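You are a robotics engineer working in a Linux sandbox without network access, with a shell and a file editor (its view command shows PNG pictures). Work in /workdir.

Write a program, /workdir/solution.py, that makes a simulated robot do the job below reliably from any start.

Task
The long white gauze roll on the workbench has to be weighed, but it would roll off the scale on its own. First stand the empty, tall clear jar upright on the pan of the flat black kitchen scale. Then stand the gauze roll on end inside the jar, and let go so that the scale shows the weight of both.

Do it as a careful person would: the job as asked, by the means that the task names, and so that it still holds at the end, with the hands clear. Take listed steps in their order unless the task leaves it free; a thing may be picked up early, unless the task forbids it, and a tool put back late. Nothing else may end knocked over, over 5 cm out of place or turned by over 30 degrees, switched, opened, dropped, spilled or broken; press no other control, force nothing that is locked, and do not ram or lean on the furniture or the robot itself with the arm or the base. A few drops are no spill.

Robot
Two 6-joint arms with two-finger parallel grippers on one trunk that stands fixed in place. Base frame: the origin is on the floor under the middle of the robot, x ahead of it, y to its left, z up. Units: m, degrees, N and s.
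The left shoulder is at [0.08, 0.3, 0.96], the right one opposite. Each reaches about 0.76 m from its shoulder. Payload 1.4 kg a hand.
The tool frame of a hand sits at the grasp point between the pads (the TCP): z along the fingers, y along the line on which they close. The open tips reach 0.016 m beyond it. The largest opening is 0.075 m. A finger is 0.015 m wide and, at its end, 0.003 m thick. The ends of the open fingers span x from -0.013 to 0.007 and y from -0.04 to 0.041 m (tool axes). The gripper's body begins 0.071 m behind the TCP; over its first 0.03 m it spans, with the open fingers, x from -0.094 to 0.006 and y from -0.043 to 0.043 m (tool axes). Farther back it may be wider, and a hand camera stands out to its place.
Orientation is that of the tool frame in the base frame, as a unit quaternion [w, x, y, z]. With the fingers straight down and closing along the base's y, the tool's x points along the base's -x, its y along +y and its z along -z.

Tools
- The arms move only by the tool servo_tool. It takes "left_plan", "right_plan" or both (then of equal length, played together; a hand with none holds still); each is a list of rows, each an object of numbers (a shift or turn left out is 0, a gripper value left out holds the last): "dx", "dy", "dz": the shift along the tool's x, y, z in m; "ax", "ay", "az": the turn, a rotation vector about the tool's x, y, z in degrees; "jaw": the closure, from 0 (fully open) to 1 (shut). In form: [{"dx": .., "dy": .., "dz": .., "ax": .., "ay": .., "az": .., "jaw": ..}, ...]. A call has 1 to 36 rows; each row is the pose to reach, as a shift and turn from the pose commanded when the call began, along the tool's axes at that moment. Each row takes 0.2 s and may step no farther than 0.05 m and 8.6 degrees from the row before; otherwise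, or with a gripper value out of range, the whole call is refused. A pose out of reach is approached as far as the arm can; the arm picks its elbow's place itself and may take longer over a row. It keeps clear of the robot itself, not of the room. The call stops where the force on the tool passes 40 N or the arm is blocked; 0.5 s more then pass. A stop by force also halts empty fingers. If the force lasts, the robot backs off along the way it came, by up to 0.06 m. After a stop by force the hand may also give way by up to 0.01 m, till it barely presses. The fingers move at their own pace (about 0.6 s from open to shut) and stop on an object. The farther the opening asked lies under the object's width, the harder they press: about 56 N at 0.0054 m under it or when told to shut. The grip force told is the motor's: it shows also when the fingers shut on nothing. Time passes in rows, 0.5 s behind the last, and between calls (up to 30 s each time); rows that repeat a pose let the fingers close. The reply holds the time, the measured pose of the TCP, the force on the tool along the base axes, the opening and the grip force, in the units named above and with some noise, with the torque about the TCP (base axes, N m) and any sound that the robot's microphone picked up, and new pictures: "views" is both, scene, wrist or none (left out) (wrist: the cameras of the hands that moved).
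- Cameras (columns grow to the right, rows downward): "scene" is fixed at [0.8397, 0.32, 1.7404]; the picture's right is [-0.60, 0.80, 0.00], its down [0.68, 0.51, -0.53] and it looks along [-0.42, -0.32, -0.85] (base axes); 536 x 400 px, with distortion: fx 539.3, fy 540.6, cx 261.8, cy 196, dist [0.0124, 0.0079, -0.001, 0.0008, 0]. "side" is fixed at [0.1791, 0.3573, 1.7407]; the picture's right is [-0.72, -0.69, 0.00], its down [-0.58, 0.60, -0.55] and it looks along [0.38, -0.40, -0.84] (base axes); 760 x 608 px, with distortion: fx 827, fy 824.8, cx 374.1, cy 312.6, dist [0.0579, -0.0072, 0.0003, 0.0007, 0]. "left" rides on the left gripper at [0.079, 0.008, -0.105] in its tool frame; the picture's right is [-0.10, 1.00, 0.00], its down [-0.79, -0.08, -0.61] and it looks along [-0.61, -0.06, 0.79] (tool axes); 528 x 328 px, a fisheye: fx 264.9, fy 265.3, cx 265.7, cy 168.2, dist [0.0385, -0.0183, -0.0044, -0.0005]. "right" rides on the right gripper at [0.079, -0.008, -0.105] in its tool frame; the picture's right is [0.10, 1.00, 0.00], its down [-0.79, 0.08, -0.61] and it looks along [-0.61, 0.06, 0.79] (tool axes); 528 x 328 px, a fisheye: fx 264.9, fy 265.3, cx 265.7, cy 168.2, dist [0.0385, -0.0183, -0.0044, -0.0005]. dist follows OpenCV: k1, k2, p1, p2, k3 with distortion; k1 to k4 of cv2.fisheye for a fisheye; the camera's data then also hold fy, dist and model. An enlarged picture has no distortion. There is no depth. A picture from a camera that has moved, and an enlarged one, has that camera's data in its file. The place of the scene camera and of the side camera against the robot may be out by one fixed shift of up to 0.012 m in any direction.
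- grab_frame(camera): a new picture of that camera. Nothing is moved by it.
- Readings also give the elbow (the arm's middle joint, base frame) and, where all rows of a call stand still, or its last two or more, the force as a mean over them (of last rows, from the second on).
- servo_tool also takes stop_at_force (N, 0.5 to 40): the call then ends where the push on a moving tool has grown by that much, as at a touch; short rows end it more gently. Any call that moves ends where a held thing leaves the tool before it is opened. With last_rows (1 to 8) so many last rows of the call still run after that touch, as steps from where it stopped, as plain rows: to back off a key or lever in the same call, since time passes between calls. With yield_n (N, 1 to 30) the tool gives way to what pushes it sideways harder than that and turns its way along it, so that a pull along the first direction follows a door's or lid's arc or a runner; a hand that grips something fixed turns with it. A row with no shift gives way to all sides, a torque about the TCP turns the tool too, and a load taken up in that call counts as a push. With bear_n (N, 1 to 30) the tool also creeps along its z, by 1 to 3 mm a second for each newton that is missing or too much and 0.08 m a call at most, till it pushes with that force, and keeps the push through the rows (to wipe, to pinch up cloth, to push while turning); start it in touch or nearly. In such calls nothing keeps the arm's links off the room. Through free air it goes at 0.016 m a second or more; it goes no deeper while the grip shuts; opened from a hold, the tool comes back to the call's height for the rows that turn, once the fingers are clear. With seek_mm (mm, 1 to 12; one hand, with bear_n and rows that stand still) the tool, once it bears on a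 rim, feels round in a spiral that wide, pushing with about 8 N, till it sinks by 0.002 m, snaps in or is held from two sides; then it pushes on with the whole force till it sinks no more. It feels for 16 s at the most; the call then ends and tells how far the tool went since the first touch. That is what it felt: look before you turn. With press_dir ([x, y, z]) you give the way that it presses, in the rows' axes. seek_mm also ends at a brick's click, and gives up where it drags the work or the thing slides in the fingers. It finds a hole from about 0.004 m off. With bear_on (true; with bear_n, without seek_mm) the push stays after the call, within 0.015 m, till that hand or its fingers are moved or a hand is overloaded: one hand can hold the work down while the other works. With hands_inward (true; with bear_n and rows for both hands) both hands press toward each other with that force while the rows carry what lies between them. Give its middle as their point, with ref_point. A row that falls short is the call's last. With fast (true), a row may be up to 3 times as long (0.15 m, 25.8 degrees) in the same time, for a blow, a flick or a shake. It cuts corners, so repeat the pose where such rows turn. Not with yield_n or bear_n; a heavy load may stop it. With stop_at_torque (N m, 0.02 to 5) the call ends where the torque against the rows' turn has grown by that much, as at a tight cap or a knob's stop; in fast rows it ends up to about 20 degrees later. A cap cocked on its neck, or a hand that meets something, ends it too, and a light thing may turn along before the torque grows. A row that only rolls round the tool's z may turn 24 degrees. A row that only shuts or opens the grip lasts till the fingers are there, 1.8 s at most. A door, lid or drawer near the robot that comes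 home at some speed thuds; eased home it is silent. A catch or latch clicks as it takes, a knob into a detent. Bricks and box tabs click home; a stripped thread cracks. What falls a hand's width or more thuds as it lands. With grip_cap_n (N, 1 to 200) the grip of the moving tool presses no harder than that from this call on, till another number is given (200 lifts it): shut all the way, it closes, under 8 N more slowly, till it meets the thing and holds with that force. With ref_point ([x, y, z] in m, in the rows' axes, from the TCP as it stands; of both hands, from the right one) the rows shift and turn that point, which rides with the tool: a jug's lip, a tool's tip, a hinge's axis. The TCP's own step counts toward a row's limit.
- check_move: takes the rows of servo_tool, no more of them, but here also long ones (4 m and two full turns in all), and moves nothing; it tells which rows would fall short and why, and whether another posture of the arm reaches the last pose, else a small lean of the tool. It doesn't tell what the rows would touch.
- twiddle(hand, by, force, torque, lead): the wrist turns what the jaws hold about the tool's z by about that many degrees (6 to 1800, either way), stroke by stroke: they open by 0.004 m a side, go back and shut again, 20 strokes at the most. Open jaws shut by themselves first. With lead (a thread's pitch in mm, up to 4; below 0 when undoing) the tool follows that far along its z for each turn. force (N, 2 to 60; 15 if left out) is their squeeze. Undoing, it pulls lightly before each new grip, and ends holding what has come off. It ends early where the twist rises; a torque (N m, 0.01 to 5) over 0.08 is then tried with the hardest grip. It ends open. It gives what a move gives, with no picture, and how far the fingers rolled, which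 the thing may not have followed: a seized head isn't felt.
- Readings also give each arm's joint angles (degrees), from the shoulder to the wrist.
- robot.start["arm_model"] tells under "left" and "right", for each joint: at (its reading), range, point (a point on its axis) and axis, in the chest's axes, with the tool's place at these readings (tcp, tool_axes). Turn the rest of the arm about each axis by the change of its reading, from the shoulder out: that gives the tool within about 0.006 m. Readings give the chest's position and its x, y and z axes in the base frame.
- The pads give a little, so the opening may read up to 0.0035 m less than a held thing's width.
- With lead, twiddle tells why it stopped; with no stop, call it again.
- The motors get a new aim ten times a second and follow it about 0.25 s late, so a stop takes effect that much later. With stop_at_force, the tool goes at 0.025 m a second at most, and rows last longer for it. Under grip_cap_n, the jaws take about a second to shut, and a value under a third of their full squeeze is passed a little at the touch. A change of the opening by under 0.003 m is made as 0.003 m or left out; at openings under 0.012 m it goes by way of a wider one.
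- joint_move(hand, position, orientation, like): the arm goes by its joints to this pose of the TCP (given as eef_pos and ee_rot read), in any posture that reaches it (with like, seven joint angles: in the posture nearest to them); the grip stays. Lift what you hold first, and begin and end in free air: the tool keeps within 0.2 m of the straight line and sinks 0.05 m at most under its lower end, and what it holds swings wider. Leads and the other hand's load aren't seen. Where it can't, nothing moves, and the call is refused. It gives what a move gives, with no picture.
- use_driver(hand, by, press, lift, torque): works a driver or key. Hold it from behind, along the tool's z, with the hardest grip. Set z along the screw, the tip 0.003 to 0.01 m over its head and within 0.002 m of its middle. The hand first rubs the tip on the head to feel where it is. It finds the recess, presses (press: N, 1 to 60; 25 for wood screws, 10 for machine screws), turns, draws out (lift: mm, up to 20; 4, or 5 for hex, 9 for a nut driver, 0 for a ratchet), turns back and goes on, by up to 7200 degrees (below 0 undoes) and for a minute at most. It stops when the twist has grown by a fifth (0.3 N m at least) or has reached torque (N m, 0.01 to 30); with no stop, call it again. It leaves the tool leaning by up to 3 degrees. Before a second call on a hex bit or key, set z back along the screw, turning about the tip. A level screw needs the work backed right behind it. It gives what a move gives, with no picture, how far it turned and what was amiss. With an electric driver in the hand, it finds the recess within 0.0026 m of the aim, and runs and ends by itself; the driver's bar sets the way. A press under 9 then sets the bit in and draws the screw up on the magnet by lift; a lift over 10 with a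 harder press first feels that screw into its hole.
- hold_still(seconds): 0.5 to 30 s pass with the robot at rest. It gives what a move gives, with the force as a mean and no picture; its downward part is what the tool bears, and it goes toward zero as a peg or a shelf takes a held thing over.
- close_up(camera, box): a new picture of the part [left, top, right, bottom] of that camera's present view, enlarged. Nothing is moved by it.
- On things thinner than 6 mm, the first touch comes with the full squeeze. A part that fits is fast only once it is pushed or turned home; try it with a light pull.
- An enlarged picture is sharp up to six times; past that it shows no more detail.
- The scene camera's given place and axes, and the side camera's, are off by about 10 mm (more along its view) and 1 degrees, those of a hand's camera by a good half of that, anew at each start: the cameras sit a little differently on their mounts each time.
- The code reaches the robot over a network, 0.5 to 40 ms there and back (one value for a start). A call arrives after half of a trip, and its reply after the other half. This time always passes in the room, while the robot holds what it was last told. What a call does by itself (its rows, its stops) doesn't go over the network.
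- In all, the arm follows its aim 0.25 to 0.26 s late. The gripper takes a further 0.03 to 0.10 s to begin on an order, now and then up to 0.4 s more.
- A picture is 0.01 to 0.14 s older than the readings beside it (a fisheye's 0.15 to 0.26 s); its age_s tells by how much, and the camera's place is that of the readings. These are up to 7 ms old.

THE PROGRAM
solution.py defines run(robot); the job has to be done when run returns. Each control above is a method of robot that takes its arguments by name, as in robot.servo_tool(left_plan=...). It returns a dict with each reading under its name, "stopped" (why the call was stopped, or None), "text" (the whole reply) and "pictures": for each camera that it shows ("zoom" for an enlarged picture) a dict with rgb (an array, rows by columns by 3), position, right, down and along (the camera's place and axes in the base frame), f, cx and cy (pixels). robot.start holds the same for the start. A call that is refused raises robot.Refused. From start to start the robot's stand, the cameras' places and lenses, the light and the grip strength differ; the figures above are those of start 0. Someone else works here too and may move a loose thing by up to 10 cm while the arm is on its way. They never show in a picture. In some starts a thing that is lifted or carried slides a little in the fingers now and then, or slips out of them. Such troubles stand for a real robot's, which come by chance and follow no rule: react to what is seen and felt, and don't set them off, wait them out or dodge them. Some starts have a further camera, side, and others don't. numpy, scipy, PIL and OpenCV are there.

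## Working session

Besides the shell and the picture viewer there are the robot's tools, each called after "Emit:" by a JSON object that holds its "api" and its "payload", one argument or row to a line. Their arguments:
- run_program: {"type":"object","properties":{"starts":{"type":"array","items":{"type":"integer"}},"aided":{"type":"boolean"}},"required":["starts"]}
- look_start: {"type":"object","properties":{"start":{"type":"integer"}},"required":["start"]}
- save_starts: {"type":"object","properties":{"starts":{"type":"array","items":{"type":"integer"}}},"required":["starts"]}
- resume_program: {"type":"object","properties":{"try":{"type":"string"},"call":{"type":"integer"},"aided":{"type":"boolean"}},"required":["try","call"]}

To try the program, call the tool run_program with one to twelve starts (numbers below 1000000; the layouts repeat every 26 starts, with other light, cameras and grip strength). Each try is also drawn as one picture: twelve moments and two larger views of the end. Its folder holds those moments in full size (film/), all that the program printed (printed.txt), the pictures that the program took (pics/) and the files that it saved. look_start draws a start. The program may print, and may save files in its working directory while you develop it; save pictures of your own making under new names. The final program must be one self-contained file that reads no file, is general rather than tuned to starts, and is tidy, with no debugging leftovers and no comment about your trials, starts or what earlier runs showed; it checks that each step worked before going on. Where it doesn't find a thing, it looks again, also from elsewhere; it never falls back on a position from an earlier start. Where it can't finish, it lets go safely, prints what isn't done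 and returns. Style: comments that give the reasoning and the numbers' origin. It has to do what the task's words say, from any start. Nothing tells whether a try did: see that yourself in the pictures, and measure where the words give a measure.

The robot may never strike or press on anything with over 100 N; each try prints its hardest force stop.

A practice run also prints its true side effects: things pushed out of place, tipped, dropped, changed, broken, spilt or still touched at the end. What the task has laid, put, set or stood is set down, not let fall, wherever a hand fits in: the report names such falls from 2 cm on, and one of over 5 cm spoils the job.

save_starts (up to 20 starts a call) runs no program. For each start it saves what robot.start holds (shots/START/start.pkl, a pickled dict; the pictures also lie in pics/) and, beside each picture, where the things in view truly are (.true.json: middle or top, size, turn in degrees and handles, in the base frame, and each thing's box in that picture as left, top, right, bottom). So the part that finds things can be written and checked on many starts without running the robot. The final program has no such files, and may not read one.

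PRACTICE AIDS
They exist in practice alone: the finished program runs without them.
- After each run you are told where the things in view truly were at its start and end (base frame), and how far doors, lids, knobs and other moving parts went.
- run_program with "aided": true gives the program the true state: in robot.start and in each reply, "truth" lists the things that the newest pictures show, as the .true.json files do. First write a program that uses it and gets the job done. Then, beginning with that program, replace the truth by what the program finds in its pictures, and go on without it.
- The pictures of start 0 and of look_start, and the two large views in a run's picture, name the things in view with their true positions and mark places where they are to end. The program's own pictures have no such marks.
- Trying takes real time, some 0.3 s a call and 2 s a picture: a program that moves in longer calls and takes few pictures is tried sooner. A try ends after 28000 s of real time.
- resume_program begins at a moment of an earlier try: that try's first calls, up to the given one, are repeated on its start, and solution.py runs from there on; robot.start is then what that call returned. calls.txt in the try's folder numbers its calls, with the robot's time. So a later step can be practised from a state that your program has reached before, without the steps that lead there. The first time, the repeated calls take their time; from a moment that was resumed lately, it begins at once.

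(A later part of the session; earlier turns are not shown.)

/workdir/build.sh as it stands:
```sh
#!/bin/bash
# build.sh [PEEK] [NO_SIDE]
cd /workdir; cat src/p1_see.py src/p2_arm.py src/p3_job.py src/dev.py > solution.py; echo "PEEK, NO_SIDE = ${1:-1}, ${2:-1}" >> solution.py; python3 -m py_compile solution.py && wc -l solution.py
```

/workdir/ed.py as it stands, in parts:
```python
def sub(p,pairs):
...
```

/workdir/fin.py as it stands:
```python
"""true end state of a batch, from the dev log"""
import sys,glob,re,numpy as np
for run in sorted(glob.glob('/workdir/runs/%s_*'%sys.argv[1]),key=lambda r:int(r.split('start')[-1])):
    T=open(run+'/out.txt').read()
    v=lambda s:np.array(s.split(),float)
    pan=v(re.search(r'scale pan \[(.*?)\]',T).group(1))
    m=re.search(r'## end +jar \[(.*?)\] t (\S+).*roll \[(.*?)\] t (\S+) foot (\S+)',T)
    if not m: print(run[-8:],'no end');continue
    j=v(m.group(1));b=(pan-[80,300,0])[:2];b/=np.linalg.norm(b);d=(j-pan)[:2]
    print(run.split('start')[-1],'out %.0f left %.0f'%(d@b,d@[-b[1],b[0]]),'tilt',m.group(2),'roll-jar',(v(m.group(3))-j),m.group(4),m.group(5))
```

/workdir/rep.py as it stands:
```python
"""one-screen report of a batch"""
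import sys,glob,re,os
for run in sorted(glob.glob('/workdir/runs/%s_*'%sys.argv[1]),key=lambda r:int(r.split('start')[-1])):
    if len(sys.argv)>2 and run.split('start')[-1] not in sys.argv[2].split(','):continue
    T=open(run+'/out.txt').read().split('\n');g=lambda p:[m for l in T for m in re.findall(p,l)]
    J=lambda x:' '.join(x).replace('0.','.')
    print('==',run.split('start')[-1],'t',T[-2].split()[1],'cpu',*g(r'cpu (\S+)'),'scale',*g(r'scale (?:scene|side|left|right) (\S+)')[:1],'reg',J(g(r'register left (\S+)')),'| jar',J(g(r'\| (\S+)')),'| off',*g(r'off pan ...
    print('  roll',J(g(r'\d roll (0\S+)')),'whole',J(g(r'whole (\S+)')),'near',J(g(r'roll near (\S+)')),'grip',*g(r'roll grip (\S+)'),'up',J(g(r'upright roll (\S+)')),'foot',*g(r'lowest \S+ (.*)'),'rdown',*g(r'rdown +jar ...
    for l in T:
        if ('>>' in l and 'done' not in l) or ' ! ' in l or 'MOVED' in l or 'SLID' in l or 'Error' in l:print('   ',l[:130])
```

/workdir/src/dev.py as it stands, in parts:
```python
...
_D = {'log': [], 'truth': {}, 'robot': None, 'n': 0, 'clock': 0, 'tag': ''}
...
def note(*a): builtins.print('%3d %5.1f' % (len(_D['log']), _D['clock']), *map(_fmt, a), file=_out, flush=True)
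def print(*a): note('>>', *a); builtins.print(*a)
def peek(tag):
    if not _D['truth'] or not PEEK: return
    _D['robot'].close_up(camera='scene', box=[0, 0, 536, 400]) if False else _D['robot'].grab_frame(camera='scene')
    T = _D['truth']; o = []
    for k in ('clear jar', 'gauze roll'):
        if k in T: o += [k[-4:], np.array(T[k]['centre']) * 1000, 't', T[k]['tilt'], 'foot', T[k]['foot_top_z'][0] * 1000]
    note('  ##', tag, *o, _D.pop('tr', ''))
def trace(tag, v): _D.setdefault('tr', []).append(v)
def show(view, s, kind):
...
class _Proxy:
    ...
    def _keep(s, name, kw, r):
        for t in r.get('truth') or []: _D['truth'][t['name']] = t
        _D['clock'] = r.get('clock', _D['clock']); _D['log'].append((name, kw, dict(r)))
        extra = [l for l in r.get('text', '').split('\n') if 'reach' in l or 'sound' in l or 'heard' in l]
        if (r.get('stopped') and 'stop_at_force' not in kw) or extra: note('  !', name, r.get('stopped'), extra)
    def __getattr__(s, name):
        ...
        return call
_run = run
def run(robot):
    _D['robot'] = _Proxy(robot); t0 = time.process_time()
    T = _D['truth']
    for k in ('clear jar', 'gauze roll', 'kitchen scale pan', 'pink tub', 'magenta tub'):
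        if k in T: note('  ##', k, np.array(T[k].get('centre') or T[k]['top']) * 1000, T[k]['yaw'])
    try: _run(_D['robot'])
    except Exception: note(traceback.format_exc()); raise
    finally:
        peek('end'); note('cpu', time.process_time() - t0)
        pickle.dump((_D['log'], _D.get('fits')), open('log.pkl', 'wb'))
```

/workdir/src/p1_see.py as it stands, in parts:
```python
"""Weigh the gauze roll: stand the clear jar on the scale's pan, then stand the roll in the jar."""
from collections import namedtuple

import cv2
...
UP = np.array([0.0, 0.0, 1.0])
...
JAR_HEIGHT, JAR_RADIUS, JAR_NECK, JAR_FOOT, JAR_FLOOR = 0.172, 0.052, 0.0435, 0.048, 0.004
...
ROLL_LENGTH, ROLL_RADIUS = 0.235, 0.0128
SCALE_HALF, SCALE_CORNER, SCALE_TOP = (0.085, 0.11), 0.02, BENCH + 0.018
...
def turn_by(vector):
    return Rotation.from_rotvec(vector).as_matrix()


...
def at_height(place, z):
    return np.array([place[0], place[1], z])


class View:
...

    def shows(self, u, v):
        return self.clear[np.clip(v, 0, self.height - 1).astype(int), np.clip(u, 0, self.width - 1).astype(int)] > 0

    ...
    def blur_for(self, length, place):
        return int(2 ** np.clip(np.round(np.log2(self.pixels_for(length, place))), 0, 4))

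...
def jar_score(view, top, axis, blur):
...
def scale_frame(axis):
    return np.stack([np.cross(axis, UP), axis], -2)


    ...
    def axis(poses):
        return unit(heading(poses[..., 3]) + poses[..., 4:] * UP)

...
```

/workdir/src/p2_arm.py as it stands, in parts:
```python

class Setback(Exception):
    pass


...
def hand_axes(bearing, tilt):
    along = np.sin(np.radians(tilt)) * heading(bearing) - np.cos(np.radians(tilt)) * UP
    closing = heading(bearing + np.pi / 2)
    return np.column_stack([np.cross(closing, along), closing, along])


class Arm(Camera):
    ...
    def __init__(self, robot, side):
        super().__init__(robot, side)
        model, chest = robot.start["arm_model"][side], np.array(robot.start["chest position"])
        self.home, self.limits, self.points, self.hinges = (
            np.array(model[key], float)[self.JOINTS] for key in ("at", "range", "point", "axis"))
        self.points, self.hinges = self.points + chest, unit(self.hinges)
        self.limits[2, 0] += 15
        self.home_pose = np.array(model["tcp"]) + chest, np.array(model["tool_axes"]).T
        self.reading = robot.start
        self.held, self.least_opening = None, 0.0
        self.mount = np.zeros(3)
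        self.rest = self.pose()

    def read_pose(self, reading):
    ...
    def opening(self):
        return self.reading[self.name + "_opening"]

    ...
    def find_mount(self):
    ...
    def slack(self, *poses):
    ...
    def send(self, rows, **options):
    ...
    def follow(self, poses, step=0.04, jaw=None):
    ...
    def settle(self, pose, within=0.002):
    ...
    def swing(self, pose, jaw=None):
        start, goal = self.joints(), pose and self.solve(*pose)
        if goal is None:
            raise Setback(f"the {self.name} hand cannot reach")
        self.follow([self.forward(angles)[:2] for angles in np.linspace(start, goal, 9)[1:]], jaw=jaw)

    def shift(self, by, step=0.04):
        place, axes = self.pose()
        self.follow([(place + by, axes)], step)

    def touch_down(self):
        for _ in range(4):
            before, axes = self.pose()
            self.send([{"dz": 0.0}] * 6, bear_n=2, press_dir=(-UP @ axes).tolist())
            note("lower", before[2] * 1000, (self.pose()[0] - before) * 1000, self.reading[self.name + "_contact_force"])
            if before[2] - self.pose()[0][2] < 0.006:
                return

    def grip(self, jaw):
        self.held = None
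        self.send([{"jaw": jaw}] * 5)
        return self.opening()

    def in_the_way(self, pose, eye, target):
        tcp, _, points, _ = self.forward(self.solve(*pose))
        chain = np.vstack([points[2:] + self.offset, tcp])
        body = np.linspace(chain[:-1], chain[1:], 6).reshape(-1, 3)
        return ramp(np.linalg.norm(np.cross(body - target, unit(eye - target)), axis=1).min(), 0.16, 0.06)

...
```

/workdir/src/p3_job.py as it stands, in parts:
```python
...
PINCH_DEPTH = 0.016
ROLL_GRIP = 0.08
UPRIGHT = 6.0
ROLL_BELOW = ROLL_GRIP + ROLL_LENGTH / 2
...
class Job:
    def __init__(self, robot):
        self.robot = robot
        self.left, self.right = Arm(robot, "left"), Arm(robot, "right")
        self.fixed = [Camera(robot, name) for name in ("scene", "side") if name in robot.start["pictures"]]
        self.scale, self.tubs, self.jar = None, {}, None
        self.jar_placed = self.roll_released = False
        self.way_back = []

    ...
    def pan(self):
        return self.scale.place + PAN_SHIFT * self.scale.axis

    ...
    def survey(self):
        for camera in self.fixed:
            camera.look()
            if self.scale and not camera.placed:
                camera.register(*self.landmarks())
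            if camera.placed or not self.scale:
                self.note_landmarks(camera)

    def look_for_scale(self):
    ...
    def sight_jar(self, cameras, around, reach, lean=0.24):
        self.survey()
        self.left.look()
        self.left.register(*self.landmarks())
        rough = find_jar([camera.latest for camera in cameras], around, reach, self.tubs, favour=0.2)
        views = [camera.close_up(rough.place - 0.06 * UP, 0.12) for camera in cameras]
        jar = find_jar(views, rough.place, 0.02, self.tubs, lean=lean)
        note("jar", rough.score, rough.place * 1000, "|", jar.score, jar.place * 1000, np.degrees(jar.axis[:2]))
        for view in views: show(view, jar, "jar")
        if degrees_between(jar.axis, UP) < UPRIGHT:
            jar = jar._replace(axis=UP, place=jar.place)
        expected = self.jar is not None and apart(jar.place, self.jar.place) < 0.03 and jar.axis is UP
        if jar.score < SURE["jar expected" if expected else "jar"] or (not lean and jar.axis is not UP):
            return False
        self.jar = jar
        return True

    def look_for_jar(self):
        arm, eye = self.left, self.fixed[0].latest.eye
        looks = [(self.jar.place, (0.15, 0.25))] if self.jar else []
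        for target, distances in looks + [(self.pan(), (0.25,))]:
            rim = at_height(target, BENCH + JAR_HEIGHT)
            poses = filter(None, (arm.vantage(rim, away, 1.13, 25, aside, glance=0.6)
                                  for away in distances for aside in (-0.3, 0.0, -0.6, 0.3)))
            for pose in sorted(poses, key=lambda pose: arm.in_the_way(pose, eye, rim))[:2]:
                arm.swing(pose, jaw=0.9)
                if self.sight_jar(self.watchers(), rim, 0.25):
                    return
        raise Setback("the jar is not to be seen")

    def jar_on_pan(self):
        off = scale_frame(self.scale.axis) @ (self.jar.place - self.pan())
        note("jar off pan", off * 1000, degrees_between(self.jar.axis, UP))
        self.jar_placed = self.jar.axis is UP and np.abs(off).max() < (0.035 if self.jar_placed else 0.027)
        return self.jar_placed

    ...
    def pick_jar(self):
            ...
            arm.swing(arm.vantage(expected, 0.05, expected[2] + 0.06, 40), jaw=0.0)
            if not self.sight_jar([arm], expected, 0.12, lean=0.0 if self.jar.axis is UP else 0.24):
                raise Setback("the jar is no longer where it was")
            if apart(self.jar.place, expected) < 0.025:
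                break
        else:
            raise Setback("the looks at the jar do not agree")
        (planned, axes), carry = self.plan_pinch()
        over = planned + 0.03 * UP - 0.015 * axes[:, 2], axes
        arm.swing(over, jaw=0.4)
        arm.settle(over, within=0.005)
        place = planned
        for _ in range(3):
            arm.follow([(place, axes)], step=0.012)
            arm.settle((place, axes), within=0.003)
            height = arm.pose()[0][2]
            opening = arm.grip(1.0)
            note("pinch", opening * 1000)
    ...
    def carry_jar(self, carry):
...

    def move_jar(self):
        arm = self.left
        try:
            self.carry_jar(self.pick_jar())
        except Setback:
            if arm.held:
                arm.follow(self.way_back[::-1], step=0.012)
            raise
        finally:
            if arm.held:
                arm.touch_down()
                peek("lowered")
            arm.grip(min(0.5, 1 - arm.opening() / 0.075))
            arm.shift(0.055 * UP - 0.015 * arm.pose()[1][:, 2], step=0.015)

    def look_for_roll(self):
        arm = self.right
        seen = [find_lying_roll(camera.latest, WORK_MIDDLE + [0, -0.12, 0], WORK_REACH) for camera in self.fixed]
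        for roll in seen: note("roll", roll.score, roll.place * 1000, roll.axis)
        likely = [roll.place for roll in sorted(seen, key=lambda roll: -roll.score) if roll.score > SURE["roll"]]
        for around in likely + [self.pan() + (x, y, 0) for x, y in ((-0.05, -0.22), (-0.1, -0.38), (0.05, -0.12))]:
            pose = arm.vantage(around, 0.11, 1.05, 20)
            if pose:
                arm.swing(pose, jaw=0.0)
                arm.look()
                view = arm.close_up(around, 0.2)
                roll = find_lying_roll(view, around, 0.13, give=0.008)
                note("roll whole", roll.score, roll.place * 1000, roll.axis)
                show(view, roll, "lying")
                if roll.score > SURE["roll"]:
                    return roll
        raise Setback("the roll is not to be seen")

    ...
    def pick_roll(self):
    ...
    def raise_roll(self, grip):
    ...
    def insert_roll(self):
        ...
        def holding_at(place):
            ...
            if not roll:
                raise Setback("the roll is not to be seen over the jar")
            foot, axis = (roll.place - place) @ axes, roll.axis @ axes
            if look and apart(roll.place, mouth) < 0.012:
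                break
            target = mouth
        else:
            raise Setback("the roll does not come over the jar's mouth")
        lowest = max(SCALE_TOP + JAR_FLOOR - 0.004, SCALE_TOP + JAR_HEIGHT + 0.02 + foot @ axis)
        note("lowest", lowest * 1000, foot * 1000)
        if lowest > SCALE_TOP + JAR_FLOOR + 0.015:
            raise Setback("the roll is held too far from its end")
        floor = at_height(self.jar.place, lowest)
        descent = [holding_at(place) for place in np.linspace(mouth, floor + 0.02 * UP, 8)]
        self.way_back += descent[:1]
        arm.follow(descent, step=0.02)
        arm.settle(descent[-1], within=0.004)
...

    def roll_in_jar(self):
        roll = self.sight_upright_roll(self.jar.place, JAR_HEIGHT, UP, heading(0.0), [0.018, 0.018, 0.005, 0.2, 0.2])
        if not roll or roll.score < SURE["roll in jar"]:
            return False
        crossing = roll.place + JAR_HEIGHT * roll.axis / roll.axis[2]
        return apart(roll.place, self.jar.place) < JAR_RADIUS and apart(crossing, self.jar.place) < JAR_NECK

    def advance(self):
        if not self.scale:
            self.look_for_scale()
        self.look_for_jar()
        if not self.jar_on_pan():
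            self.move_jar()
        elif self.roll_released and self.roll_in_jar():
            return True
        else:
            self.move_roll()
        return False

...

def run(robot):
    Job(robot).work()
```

Emit:
{"api": "run_program", "payload": {
  "starts": [12,14,15,16,17],
  "aided": true
}}

```text
start 12: the program ran to its end; ended at 126 s after 112 calls; force stops 0; side effects: none; picture: runs/016_start12/film.png
truly, at the start (base frame, m): clear jar middle [0.585, 0.177, 0.906], turned -143.0 degrees; kitchen scale pan top [0.606, 0.0, 0.838], turned 137.0 degrees; gauze roll middle [0.542, -0.214, 0.833], turned -75.0 degrees; steel comb middle [0.489, -0.233, 0.823], turned -108.0 degrees; tape roll middle [0.393, -0.139, 0.845], turned -113.0 degrees; alcohol bottle middle [0.324, -0.145, 0.894], turned -178.0 degrees; pink tub middle [0.515, 0.095, 0.872], turned -143.0 degrees; red spatula middle [0.517, 0.093, 0.874], turned -142.0 degrees; thin flex middle [0.373, -0.061, 0.812]; dryer nozzle middle [0.445, -0.026, 0.849], turned -106.0 degrees; kitchen scale tare button middle [0.636, 0.113, 0.839], slid to -0.0 (shut 0.0, open 0.002); old receipt middle [0.686, -0.147, 0.82], its own corners [[0.621, -0.11, 0.82], [0.633, -0.199, 0.82], [0.752, -0.184, 0.82], [0.74, -0.095, 0.82]], 100% lying open; black transformer middle [0.494, 0.033, 0.662], turned -133.0 degrees; black flex middle [0.754, -0.355, 0.853]; kitchen scale middle [0.618, 0.013, 0.829], turned 137.0 degrees; magenta tub middle [0.745, 0.18, 0.898], turned -133.0 degrees
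truly, at the end (base frame, m): clear jar middle [0.618, 0.001, 0.924], turned -162.0 degrees; kitchen scale pan top [0.606, 0.0, 0.838], turned 137.0 degrees; gauze roll middle [0.619, 0.001, 0.96], turned 27.0 degrees; alcohol bottle middle [0.324, -0.145, 0.894], turned -178.0 degrees; tape roll middle [0.393, -0.139, 0.845], turned -113.0 degrees; steel comb middle [0.488, -0.233, 0.823], turned -108.0 degrees; thin flex middle [0.373, -0.061, 0.812]; red spatula middle [0.517, 0.093, 0.874], turned -142.0 degrees; pink tub middle [0.515, 0.095, 0.872], turned -143.0 degrees; dryer nozzle middle [0.445, -0.026, 0.849], turned -106.0 degrees; kitchen scale tare button middle [0.636, 0.113, 0.839], slid to -0.0 (shut 0.0, open 0.002); old receipt middle [0.686, -0.147, 0.82], its own corners [[0.621, -0.11, 0.82], [0.633, -0.199, 0.82], [0.752, -0.184, 0.82], [0.74, -0.095, 0.82]], 100% lying open; magenta tub middle [0.745, 0.18, 0.898], turned -133.0 degrees; black flex middle [0.754, -0.358, 0.851]; kitchen scale middle [0.618, 0.013, 0.829], turned 137.0 degrees; pin brush middle [0.759, -0.259, 0.836], turned -68.0 degrees
truly, parts that move: kitchen scale tare button slides from 0 (shut) to 2 (open) mm: -0 at the start, -0 to -0 on the way, -0 at the end
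done

start 14: the program ran to its end; ended at 129 s after 115 calls; force stops 0; side effects: none; picture: runs/016_start14/film.png
truly, at the start (base frame, m): clear jar middle [0.596, 0.142, 0.906], turned -145.0 degrees; kitchen scale pan top [0.61, -0.036, 0.838], turned 135.0 degrees; gauze roll middle [0.537, -0.247, 0.833], turned -78.0 degrees; steel comb middle [0.483, -0.264, 0.823], turned -110.0 degrees; tape roll middle [0.391, -0.166, 0.845], turned -116.0 degrees; alcohol bottle middle [0.322, -0.168, 0.894], turned 180.0 degrees; thin flex middle [0.374, -0.086, 0.812]; dryer nozzle middle [0.448, -0.055, 0.849], turned -108.0 degrees; pink tub middle [0.523, 0.064, 0.872], turned -145.0 degrees; red spatula middle [0.524, 0.061, 0.874], turned -145.0 degrees; old receipt middle [0.684, -0.186, 0.82], its own corners [[0.621, -0.146, 0.82], [0.628, -0.236, 0.82], [0.748, -0.226, 0.82], [0.74, -0.136, 0.82]], 100% lying open; kitchen scale tare button middle [0.645, 0.077, 0.839], slid to -0.0 (shut 0.0, open 0.002); black flex middle [0.743, -0.396, 0.853]; kitchen scale middle [0.623, -0.023, 0.829], turned 135.0 degrees; pin brush middle [0.752, -0.301, 0.836], turned -70.0 degrees; mauve rag middle [0.741, -0.462, 0.827], its own corners [[0.651, -0.398, 0.824], [0.686, -0.559, 0.821], [0.832, -0.498, 0.824], [0.803, -0.379, 0.823]], 81% lying open
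truly, at the end (base frame, m): clear jar middle [0.616, -0.036, 0.924], turned -159.0 degrees; kitchen scale pan top [0.61, -0.036, 0.838], turned 135.0 degrees; gauze roll middle [0.62, -0.034, 0.96], turned -155.0 degrees; alcohol bottle middle [0.322, -0.168, 0.894], turned 180.0 degrees; steel comb middle [0.483, -0.264, 0.823], turned -110.0 degrees; tape roll middle [0.391, -0.166, 0.845], turned -116.0 degrees; thin flex middle [0.374, -0.086, 0.812]; red spatula middle [0.524, 0.061, 0.874], turned -145.0 degrees; dryer nozzle middle [0.448, -0.055, 0.849], turned -108.0 degrees; pink tub middle [0.523, 0.064, 0.872], turned -145.0 degrees; old receipt middle [0.684, -0.186, 0.82], its own corners [[0.621, -0.146, 0.82], [0.628, -0.236, 0.82], [0.748, -0.226, 0.82], [0.74, -0.136, 0.82]], 100% lying open; kitchen scale tare button middle [0.645, 0.077, 0.839], slid to -0.0 (shut 0.0, open 0.002); black flex middle [0.741, -0.398, 0.852]; kitchen scale middle [0.623, -0.023, 0.829], turned 135.0 degrees; magenta tub middle [0.757, 0.138, 0.898], turned -135.0 degrees; pin brush middle [0.752, -0.301, 0.836], turned -70.0 degrees
truly, parts that move: kitchen scale tare button slides from 0 (shut) to 2 (open) mm: -0 at the start, -0 to -0 on the way, -0 at the end
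done

start 15: the program ran to its end; ended at 137 s after 121 calls; force stops 0; side effects: none; picture: runs/016_start15/film.png
truly, at the start (base frame, m): clear jar middle [0.566, 0.143, 0.906], turned -149.0 degrees; kitchen scale pan top [0.566, -0.036, 0.838], turned 131.0 degrees; gauze roll middle [0.479, -0.241, 0.833], turned -82.0 degrees; steel comb middle [0.423, -0.254, 0.823], turned -114.0 degrees; tape roll middle [0.339, -0.15, 0.845], turned -120.0 degrees; alcohol bottle middle [0.27, -0.147, 0.894], turned 176.0 degrees; pink tub middle [0.487, 0.069, 0.872], turned -149.0 degrees; red spatula middle [0.488, 0.067, 0.874], turned -149.0 degrees; thin flex middle [0.328, -0.069, 0.812]; dryer nozzle middle [0.404, -0.044, 0.849], turned -113.0 degrees; old receipt middle [0.629, -0.192, 0.82], its own corners [[0.569, -0.147, 0.82], [0.57, -0.237, 0.82], [0.69, -0.236, 0.82], [0.689, -0.146, 0.82]], 100% lying open; black flex middle [0.673, -0.405, 0.853]; pin brush middle [0.688, -0.311, 0.836], turned -74.0 degrees; kitchen scale tare button middle [0.61, 0.073, 0.839], slid to -0.0 (shut 0.0, open 0.002); mauve rag middle [0.666, -0.471, 0.827], its own corners [[0.581, -0.4, 0.824], [0.604, -0.564, 0.821], [0.754, -0.514, 0.824], [0.733, -0.393, 0.823]], 81% lying open; black flex middle [0.72, -0.37, 0.845]
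truly, at the end (base frame, m): clear jar middle [0.56, -0.035, 0.924], turned -164.0 degrees; kitchen scale pan top [0.567, -0.037, 0.838], turned 130.0 degrees; gauze roll middle [0.565, -0.031, 0.96], turned -116.0 degrees; steel comb middle [0.42, -0.255, 0.823], turned -112.0 degrees; alcohol bottle middle [0.27, -0.147, 0.894], turned 176.0 degrees; tape roll middle [0.339, -0.15, 0.845], turned -120.0 degrees; red spatula middle [0.488, 0.067, 0.874], turned -149.0 degrees; pink tub middle [0.487, 0.069, 0.872], turned -149.0 degrees; thin flex middle [0.328, -0.069, 0.812]; dryer nozzle middle [0.404, -0.044, 0.849], turned -113.0 degrees; old receipt middle [0.629, -0.192, 0.82], its own corners [[0.569, -0.147, 0.82], [0.57, -0.237, 0.82], [0.69, -0.236, 0.82], [0.689, -0.146, 0.82]], 100% lying open; black flex middle [0.671, -0.407, 0.852]; kitchen scale tare button middle [0.611, 0.072, 0.839], slid to -0.0 (shut 0.0, open 0.002); pin brush middle [0.688, -0.311, 0.836], turned -74.0 degrees; mauve rag middle [0.666, -0.471, 0.827], its own corners [[0.58, -0.401, 0.824], [0.604, -0.564, 0.821], [0.754, -0.514, 0.824], [0.733, -0.393, 0.823]], 82% lying open; kitchen scale middle [0.581, -0.025, 0.829], turned 130.0 degrees
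truly, parts that move: kitchen scale tare button slides from 0 (shut) to 2 (open) mm: -0 at the start, -0 to -0 on the way, -0 at the end
done

start 16: the program ran to its end; ended at 133 s after 119 calls; force stops 0; side effects: none; picture: runs/016_start16/film.png
truly, at the start (base frame, m): clear jar middle [0.546, 0.239, 0.906], turned -140.0 degrees; kitchen scale pan top [0.576, 0.063, 0.838], turned 140.0 degrees; gauze roll middle [0.523, -0.154, 0.833], turned -72.0 degrees; steel comb middle [0.471, -0.176, 0.823], turned -105.0 degrees; pink tub middle [0.481, 0.154, 0.872], turned -140.0 degrees; red spatula middle [0.482, 0.152, 0.874], turned -140.0 degrees; tape roll middle [0.37, -0.087, 0.845], turned -110.0 degrees; alcohol bottle middle [0.302, -0.095, 0.894], turned -175.0 degrees; kitchen scale tare button middle [0.601, 0.178, 0.839], slid to -0.0 (shut 0.0, open 0.002); dryer nozzle middle [0.417, 0.029, 0.849], turned -103.0 degrees; thin flex middle [0.346, -0.009, 0.812]; kitchen scale middle [0.588, 0.077, 0.829], turned 140.0 degrees; magenta tub middle [0.707, 0.249, 0.898], turned -130.0 degrees; black transformer middle [0.462, 0.091, 0.662], turned -130.0 degrees; black flex middle [0.742, -0.284, 0.853]; old receipt middle [0.664, -0.08, 0.82], its own corners [[0.597, -0.046, 0.82], [0.613, -0.135, 0.82], [0.731, -0.114, 0.82], [0.715, -0.025, 0.82]], 100% lying open
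truly, at the end (base frame, m): clear jar middle [0.583, 0.058, 0.924], turned -155.0 degrees; kitchen scale pan top [0.576, 0.063, 0.838], turned 140.0 degrees; gauze roll middle [0.585, 0.058, 0.96], turned 51.0 degrees; red spatula middle [0.482, 0.152, 0.874], turned -140.0 degrees; pink tub middle [0.481, 0.154, 0.872], turned -140.0 degrees; alcohol bottle middle [0.302, -0.095, 0.894], turned -175.0 degrees; steel comb middle [0.47, -0.176, 0.823], turned -105.0 degrees; tape roll middle [0.37, -0.087, 0.845], turned -110.0 degrees; dryer nozzle middle [0.417, 0.029, 0.849], turned -103.0 degrees; kitchen scale tare button middle [0.601, 0.178, 0.839], slid to -0.0 (shut 0.0, open 0.002); thin flex middle [0.346, -0.009, 0.812]; kitchen scale middle [0.588, 0.077, 0.829], turned 140.0 degrees; magenta tub middle [0.707, 0.249, 0.898], turned -130.0 degrees; black transformer middle [0.462, 0.091, 0.662], turned -130.0 degrees; black flex middle [0.737, -0.287, 0.85]; old receipt middle [0.664, -0.08, 0.82], its own corners [[0.597, -0.046, 0.82], [0.613, -0.135, 0.82], [0.731, -0.114, 0.82], [0.715, -0.025, 0.82]], 100% lying open
truly, parts that move: kitchen scale tare button slides from 0 (shut) to 2 (open) mm: -0 at the start, -0 to -0 on the way, -0 at the end
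done

start 17: the program ran to its end; ended at 129 s after 113 calls; force stops 0; side effects: none; picture: runs/016_start17/film.png
truly, at the start (base frame, m): clear jar middle [0.577, 0.168, 0.906], turned -147.0 degrees; kitchen scale pan top [0.586, -0.01, 0.838], turned 133.0 degrees; gauze roll middle [0.508, -0.219, 0.833], turned -79.0 degrees; steel comb middle [0.453, -0.235, 0.823], turned -112.0 degrees; tape roll middle [0.364, -0.135, 0.845], turned -117.0 degrees; alcohol bottle middle [0.295, -0.136, 0.894], turned 178.0 degrees; pink tub middle [0.501, 0.091, 0.872], turned -147.0 degrees; red spatula middle [0.503, 0.089, 0.874], turned -146.0 degrees; thin flex middle [0.349, -0.055, 0.812]; dryer nozzle middle [0.424, -0.026, 0.849], turned -110.0 degrees; old receipt middle [0.656, -0.162, 0.82], its own corners [[0.594, -0.121, 0.82], [0.599, -0.211, 0.82], [0.719, -0.203, 0.82], [0.714, -0.114, 0.82]], 100% lying open; kitchen scale tare button middle [0.624, 0.101, 0.839], slid to -0.0 (shut 0.0, open 0.002); black flex middle [0.71, -0.374, 0.853]; pin brush middle [0.721, -0.279, 0.836], turned -72.0 degrees; mauve rag middle [0.707, -0.439, 0.827], its own corners [[0.618, -0.373, 0.824], [0.649, -0.535, 0.821], [0.796, -0.478, 0.824], [0.77, -0.358, 0.823]], 81% lying open; black transformer middle [0.476, 0.03, 0.662], turned -137.0 degrees
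truly, at the end (base frame, m): clear jar middle [0.589, 0.011, 0.924], turned -161.0 degrees; kitchen scale pan top [0.586, -0.01, 0.838], turned 133.0 degrees; gauze roll middle [0.592, 0.026, 0.96], turned -132.0 degrees; steel comb middle [0.453, -0.235, 0.823], turned -111.0 degrees; alcohol bottle middle [0.295, -0.136, 0.894], turned 178.0 degrees; tape roll middle [0.364, -0.135, 0.845], turned -117.0 degrees; dryer nozzle middle [0.424, -0.026, 0.849], turned -110.0 degrees; thin flex middle [0.349, -0.055, 0.812]; red spatula middle [0.503, 0.089, 0.874], turned -146.0 degrees; pink tub middle [0.501, 0.091, 0.872], turned -147.0 degrees; old receipt middle [0.656, -0.162, 0.82], its own corners [[0.594, -0.121, 0.82], [0.599, -0.211, 0.82], [0.719, -0.203, 0.82], [0.714, -0.114, 0.82]], 100% lying open; kitchen scale tare button middle [0.624, 0.101, 0.839], slid to -0.0 (shut 0.0, open 0.002); black flex middle [0.708, -0.375, 0.852]; magenta tub middle [0.737, 0.16, 0.898], turned -137.0 degrees; kitchen scale middle [0.599, 0.002, 0.829], turned 133.0 degrees; pin brush middle [0.721, -0.279, 0.836], turned -72.0 degrees
truly, parts that move: kitchen scale tare button slides from 0 (shut) to 2 (open) mm: -0 at the start, -0 to -0 on the way, -0 at the end
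done
```

```bash
cd /workdir && python3 rep.py 016; python3 fin.py 016
```

```text
== 12 t 126.0 cpu 52 scale 0.34 reg .31 .31 .33 .26 .31 | jar .16 .16 .13 .15 .14 | off [-5.7 -13.8] pinch 3.4
  roll .37 .32 whole .23 near .11 .13 grip 25 up .28 .29 .28 foot [226 -29 22] rdown t 92 foot 842 
== 14 t 129.0 cpu 53 scale 0.53 reg .28 .28 .30 .30 .30 | jar .15 .14 .15 .16 .11 | off [-3.5 -5.7] pinch 3.8
  roll .35 .36 whole .30 near .17 .16 grip 25 up .29 .24 .32 foot [229 -14.5 14.9] rdown t 90 foot 842 
== 15 t 136.8 cpu 53 scale 0.37 reg .29 .27 .22 .25 .24 | jar .16 .15 .15 .15 .15 | off [3.2 3.5] pinch 2.6 5.2
  roll .37 .34 whole .26 near .20 .16 grip 26 up .41 .33 .31 foot [210 0.52 -15.3] rdown t 92 foot 850 
== 16 t 132.6 cpu 51 scale 0.34 reg .28 .25 .21 .24 .25 | jar .14 .19 .15 .16 .14 | off [-8.7 0.82] pinch 2.3 4.3
  roll .36 .35 whole .29 near .11 grip 25 up .34 .35 .36 foot [206 12.6 7.9] rdown t 91 foot 849 
     54  55.3   ! servo_tool None [left hand out of reach, approached as far as the arm can: row 5 (row 5: joint 4 at its end (1 is at
== 17 t 128.9 cpu 52 scale 0.28 reg .15 .18 .22 .23 .17 | jar .20 .15 .14 .13 .12 | off [15.0 -20.0] pinch 3.6
  roll .32 .38 whole .29 near .15 grip 25 up .36 .33 .30 foot [187 -6.8 21] rdown t 91 foot 854 
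12 out 10 left 7 tilt 0 roll-jar [ 1.  0. 36.] 90 842
14 out 5 left 3 tilt 0 roll-jar [ 4.  2. 36.] 91 842
15 out -6 left -3 tilt 0 roll-jar [ 5.  4. 36.] 90 842
16 out 8 left -1 tilt 0 roll-jar [ 2.  0. 36.] 90 842
17 out -8 left 19 tilt 0 roll-jar [ 3. 15. 36.] 90 842
```

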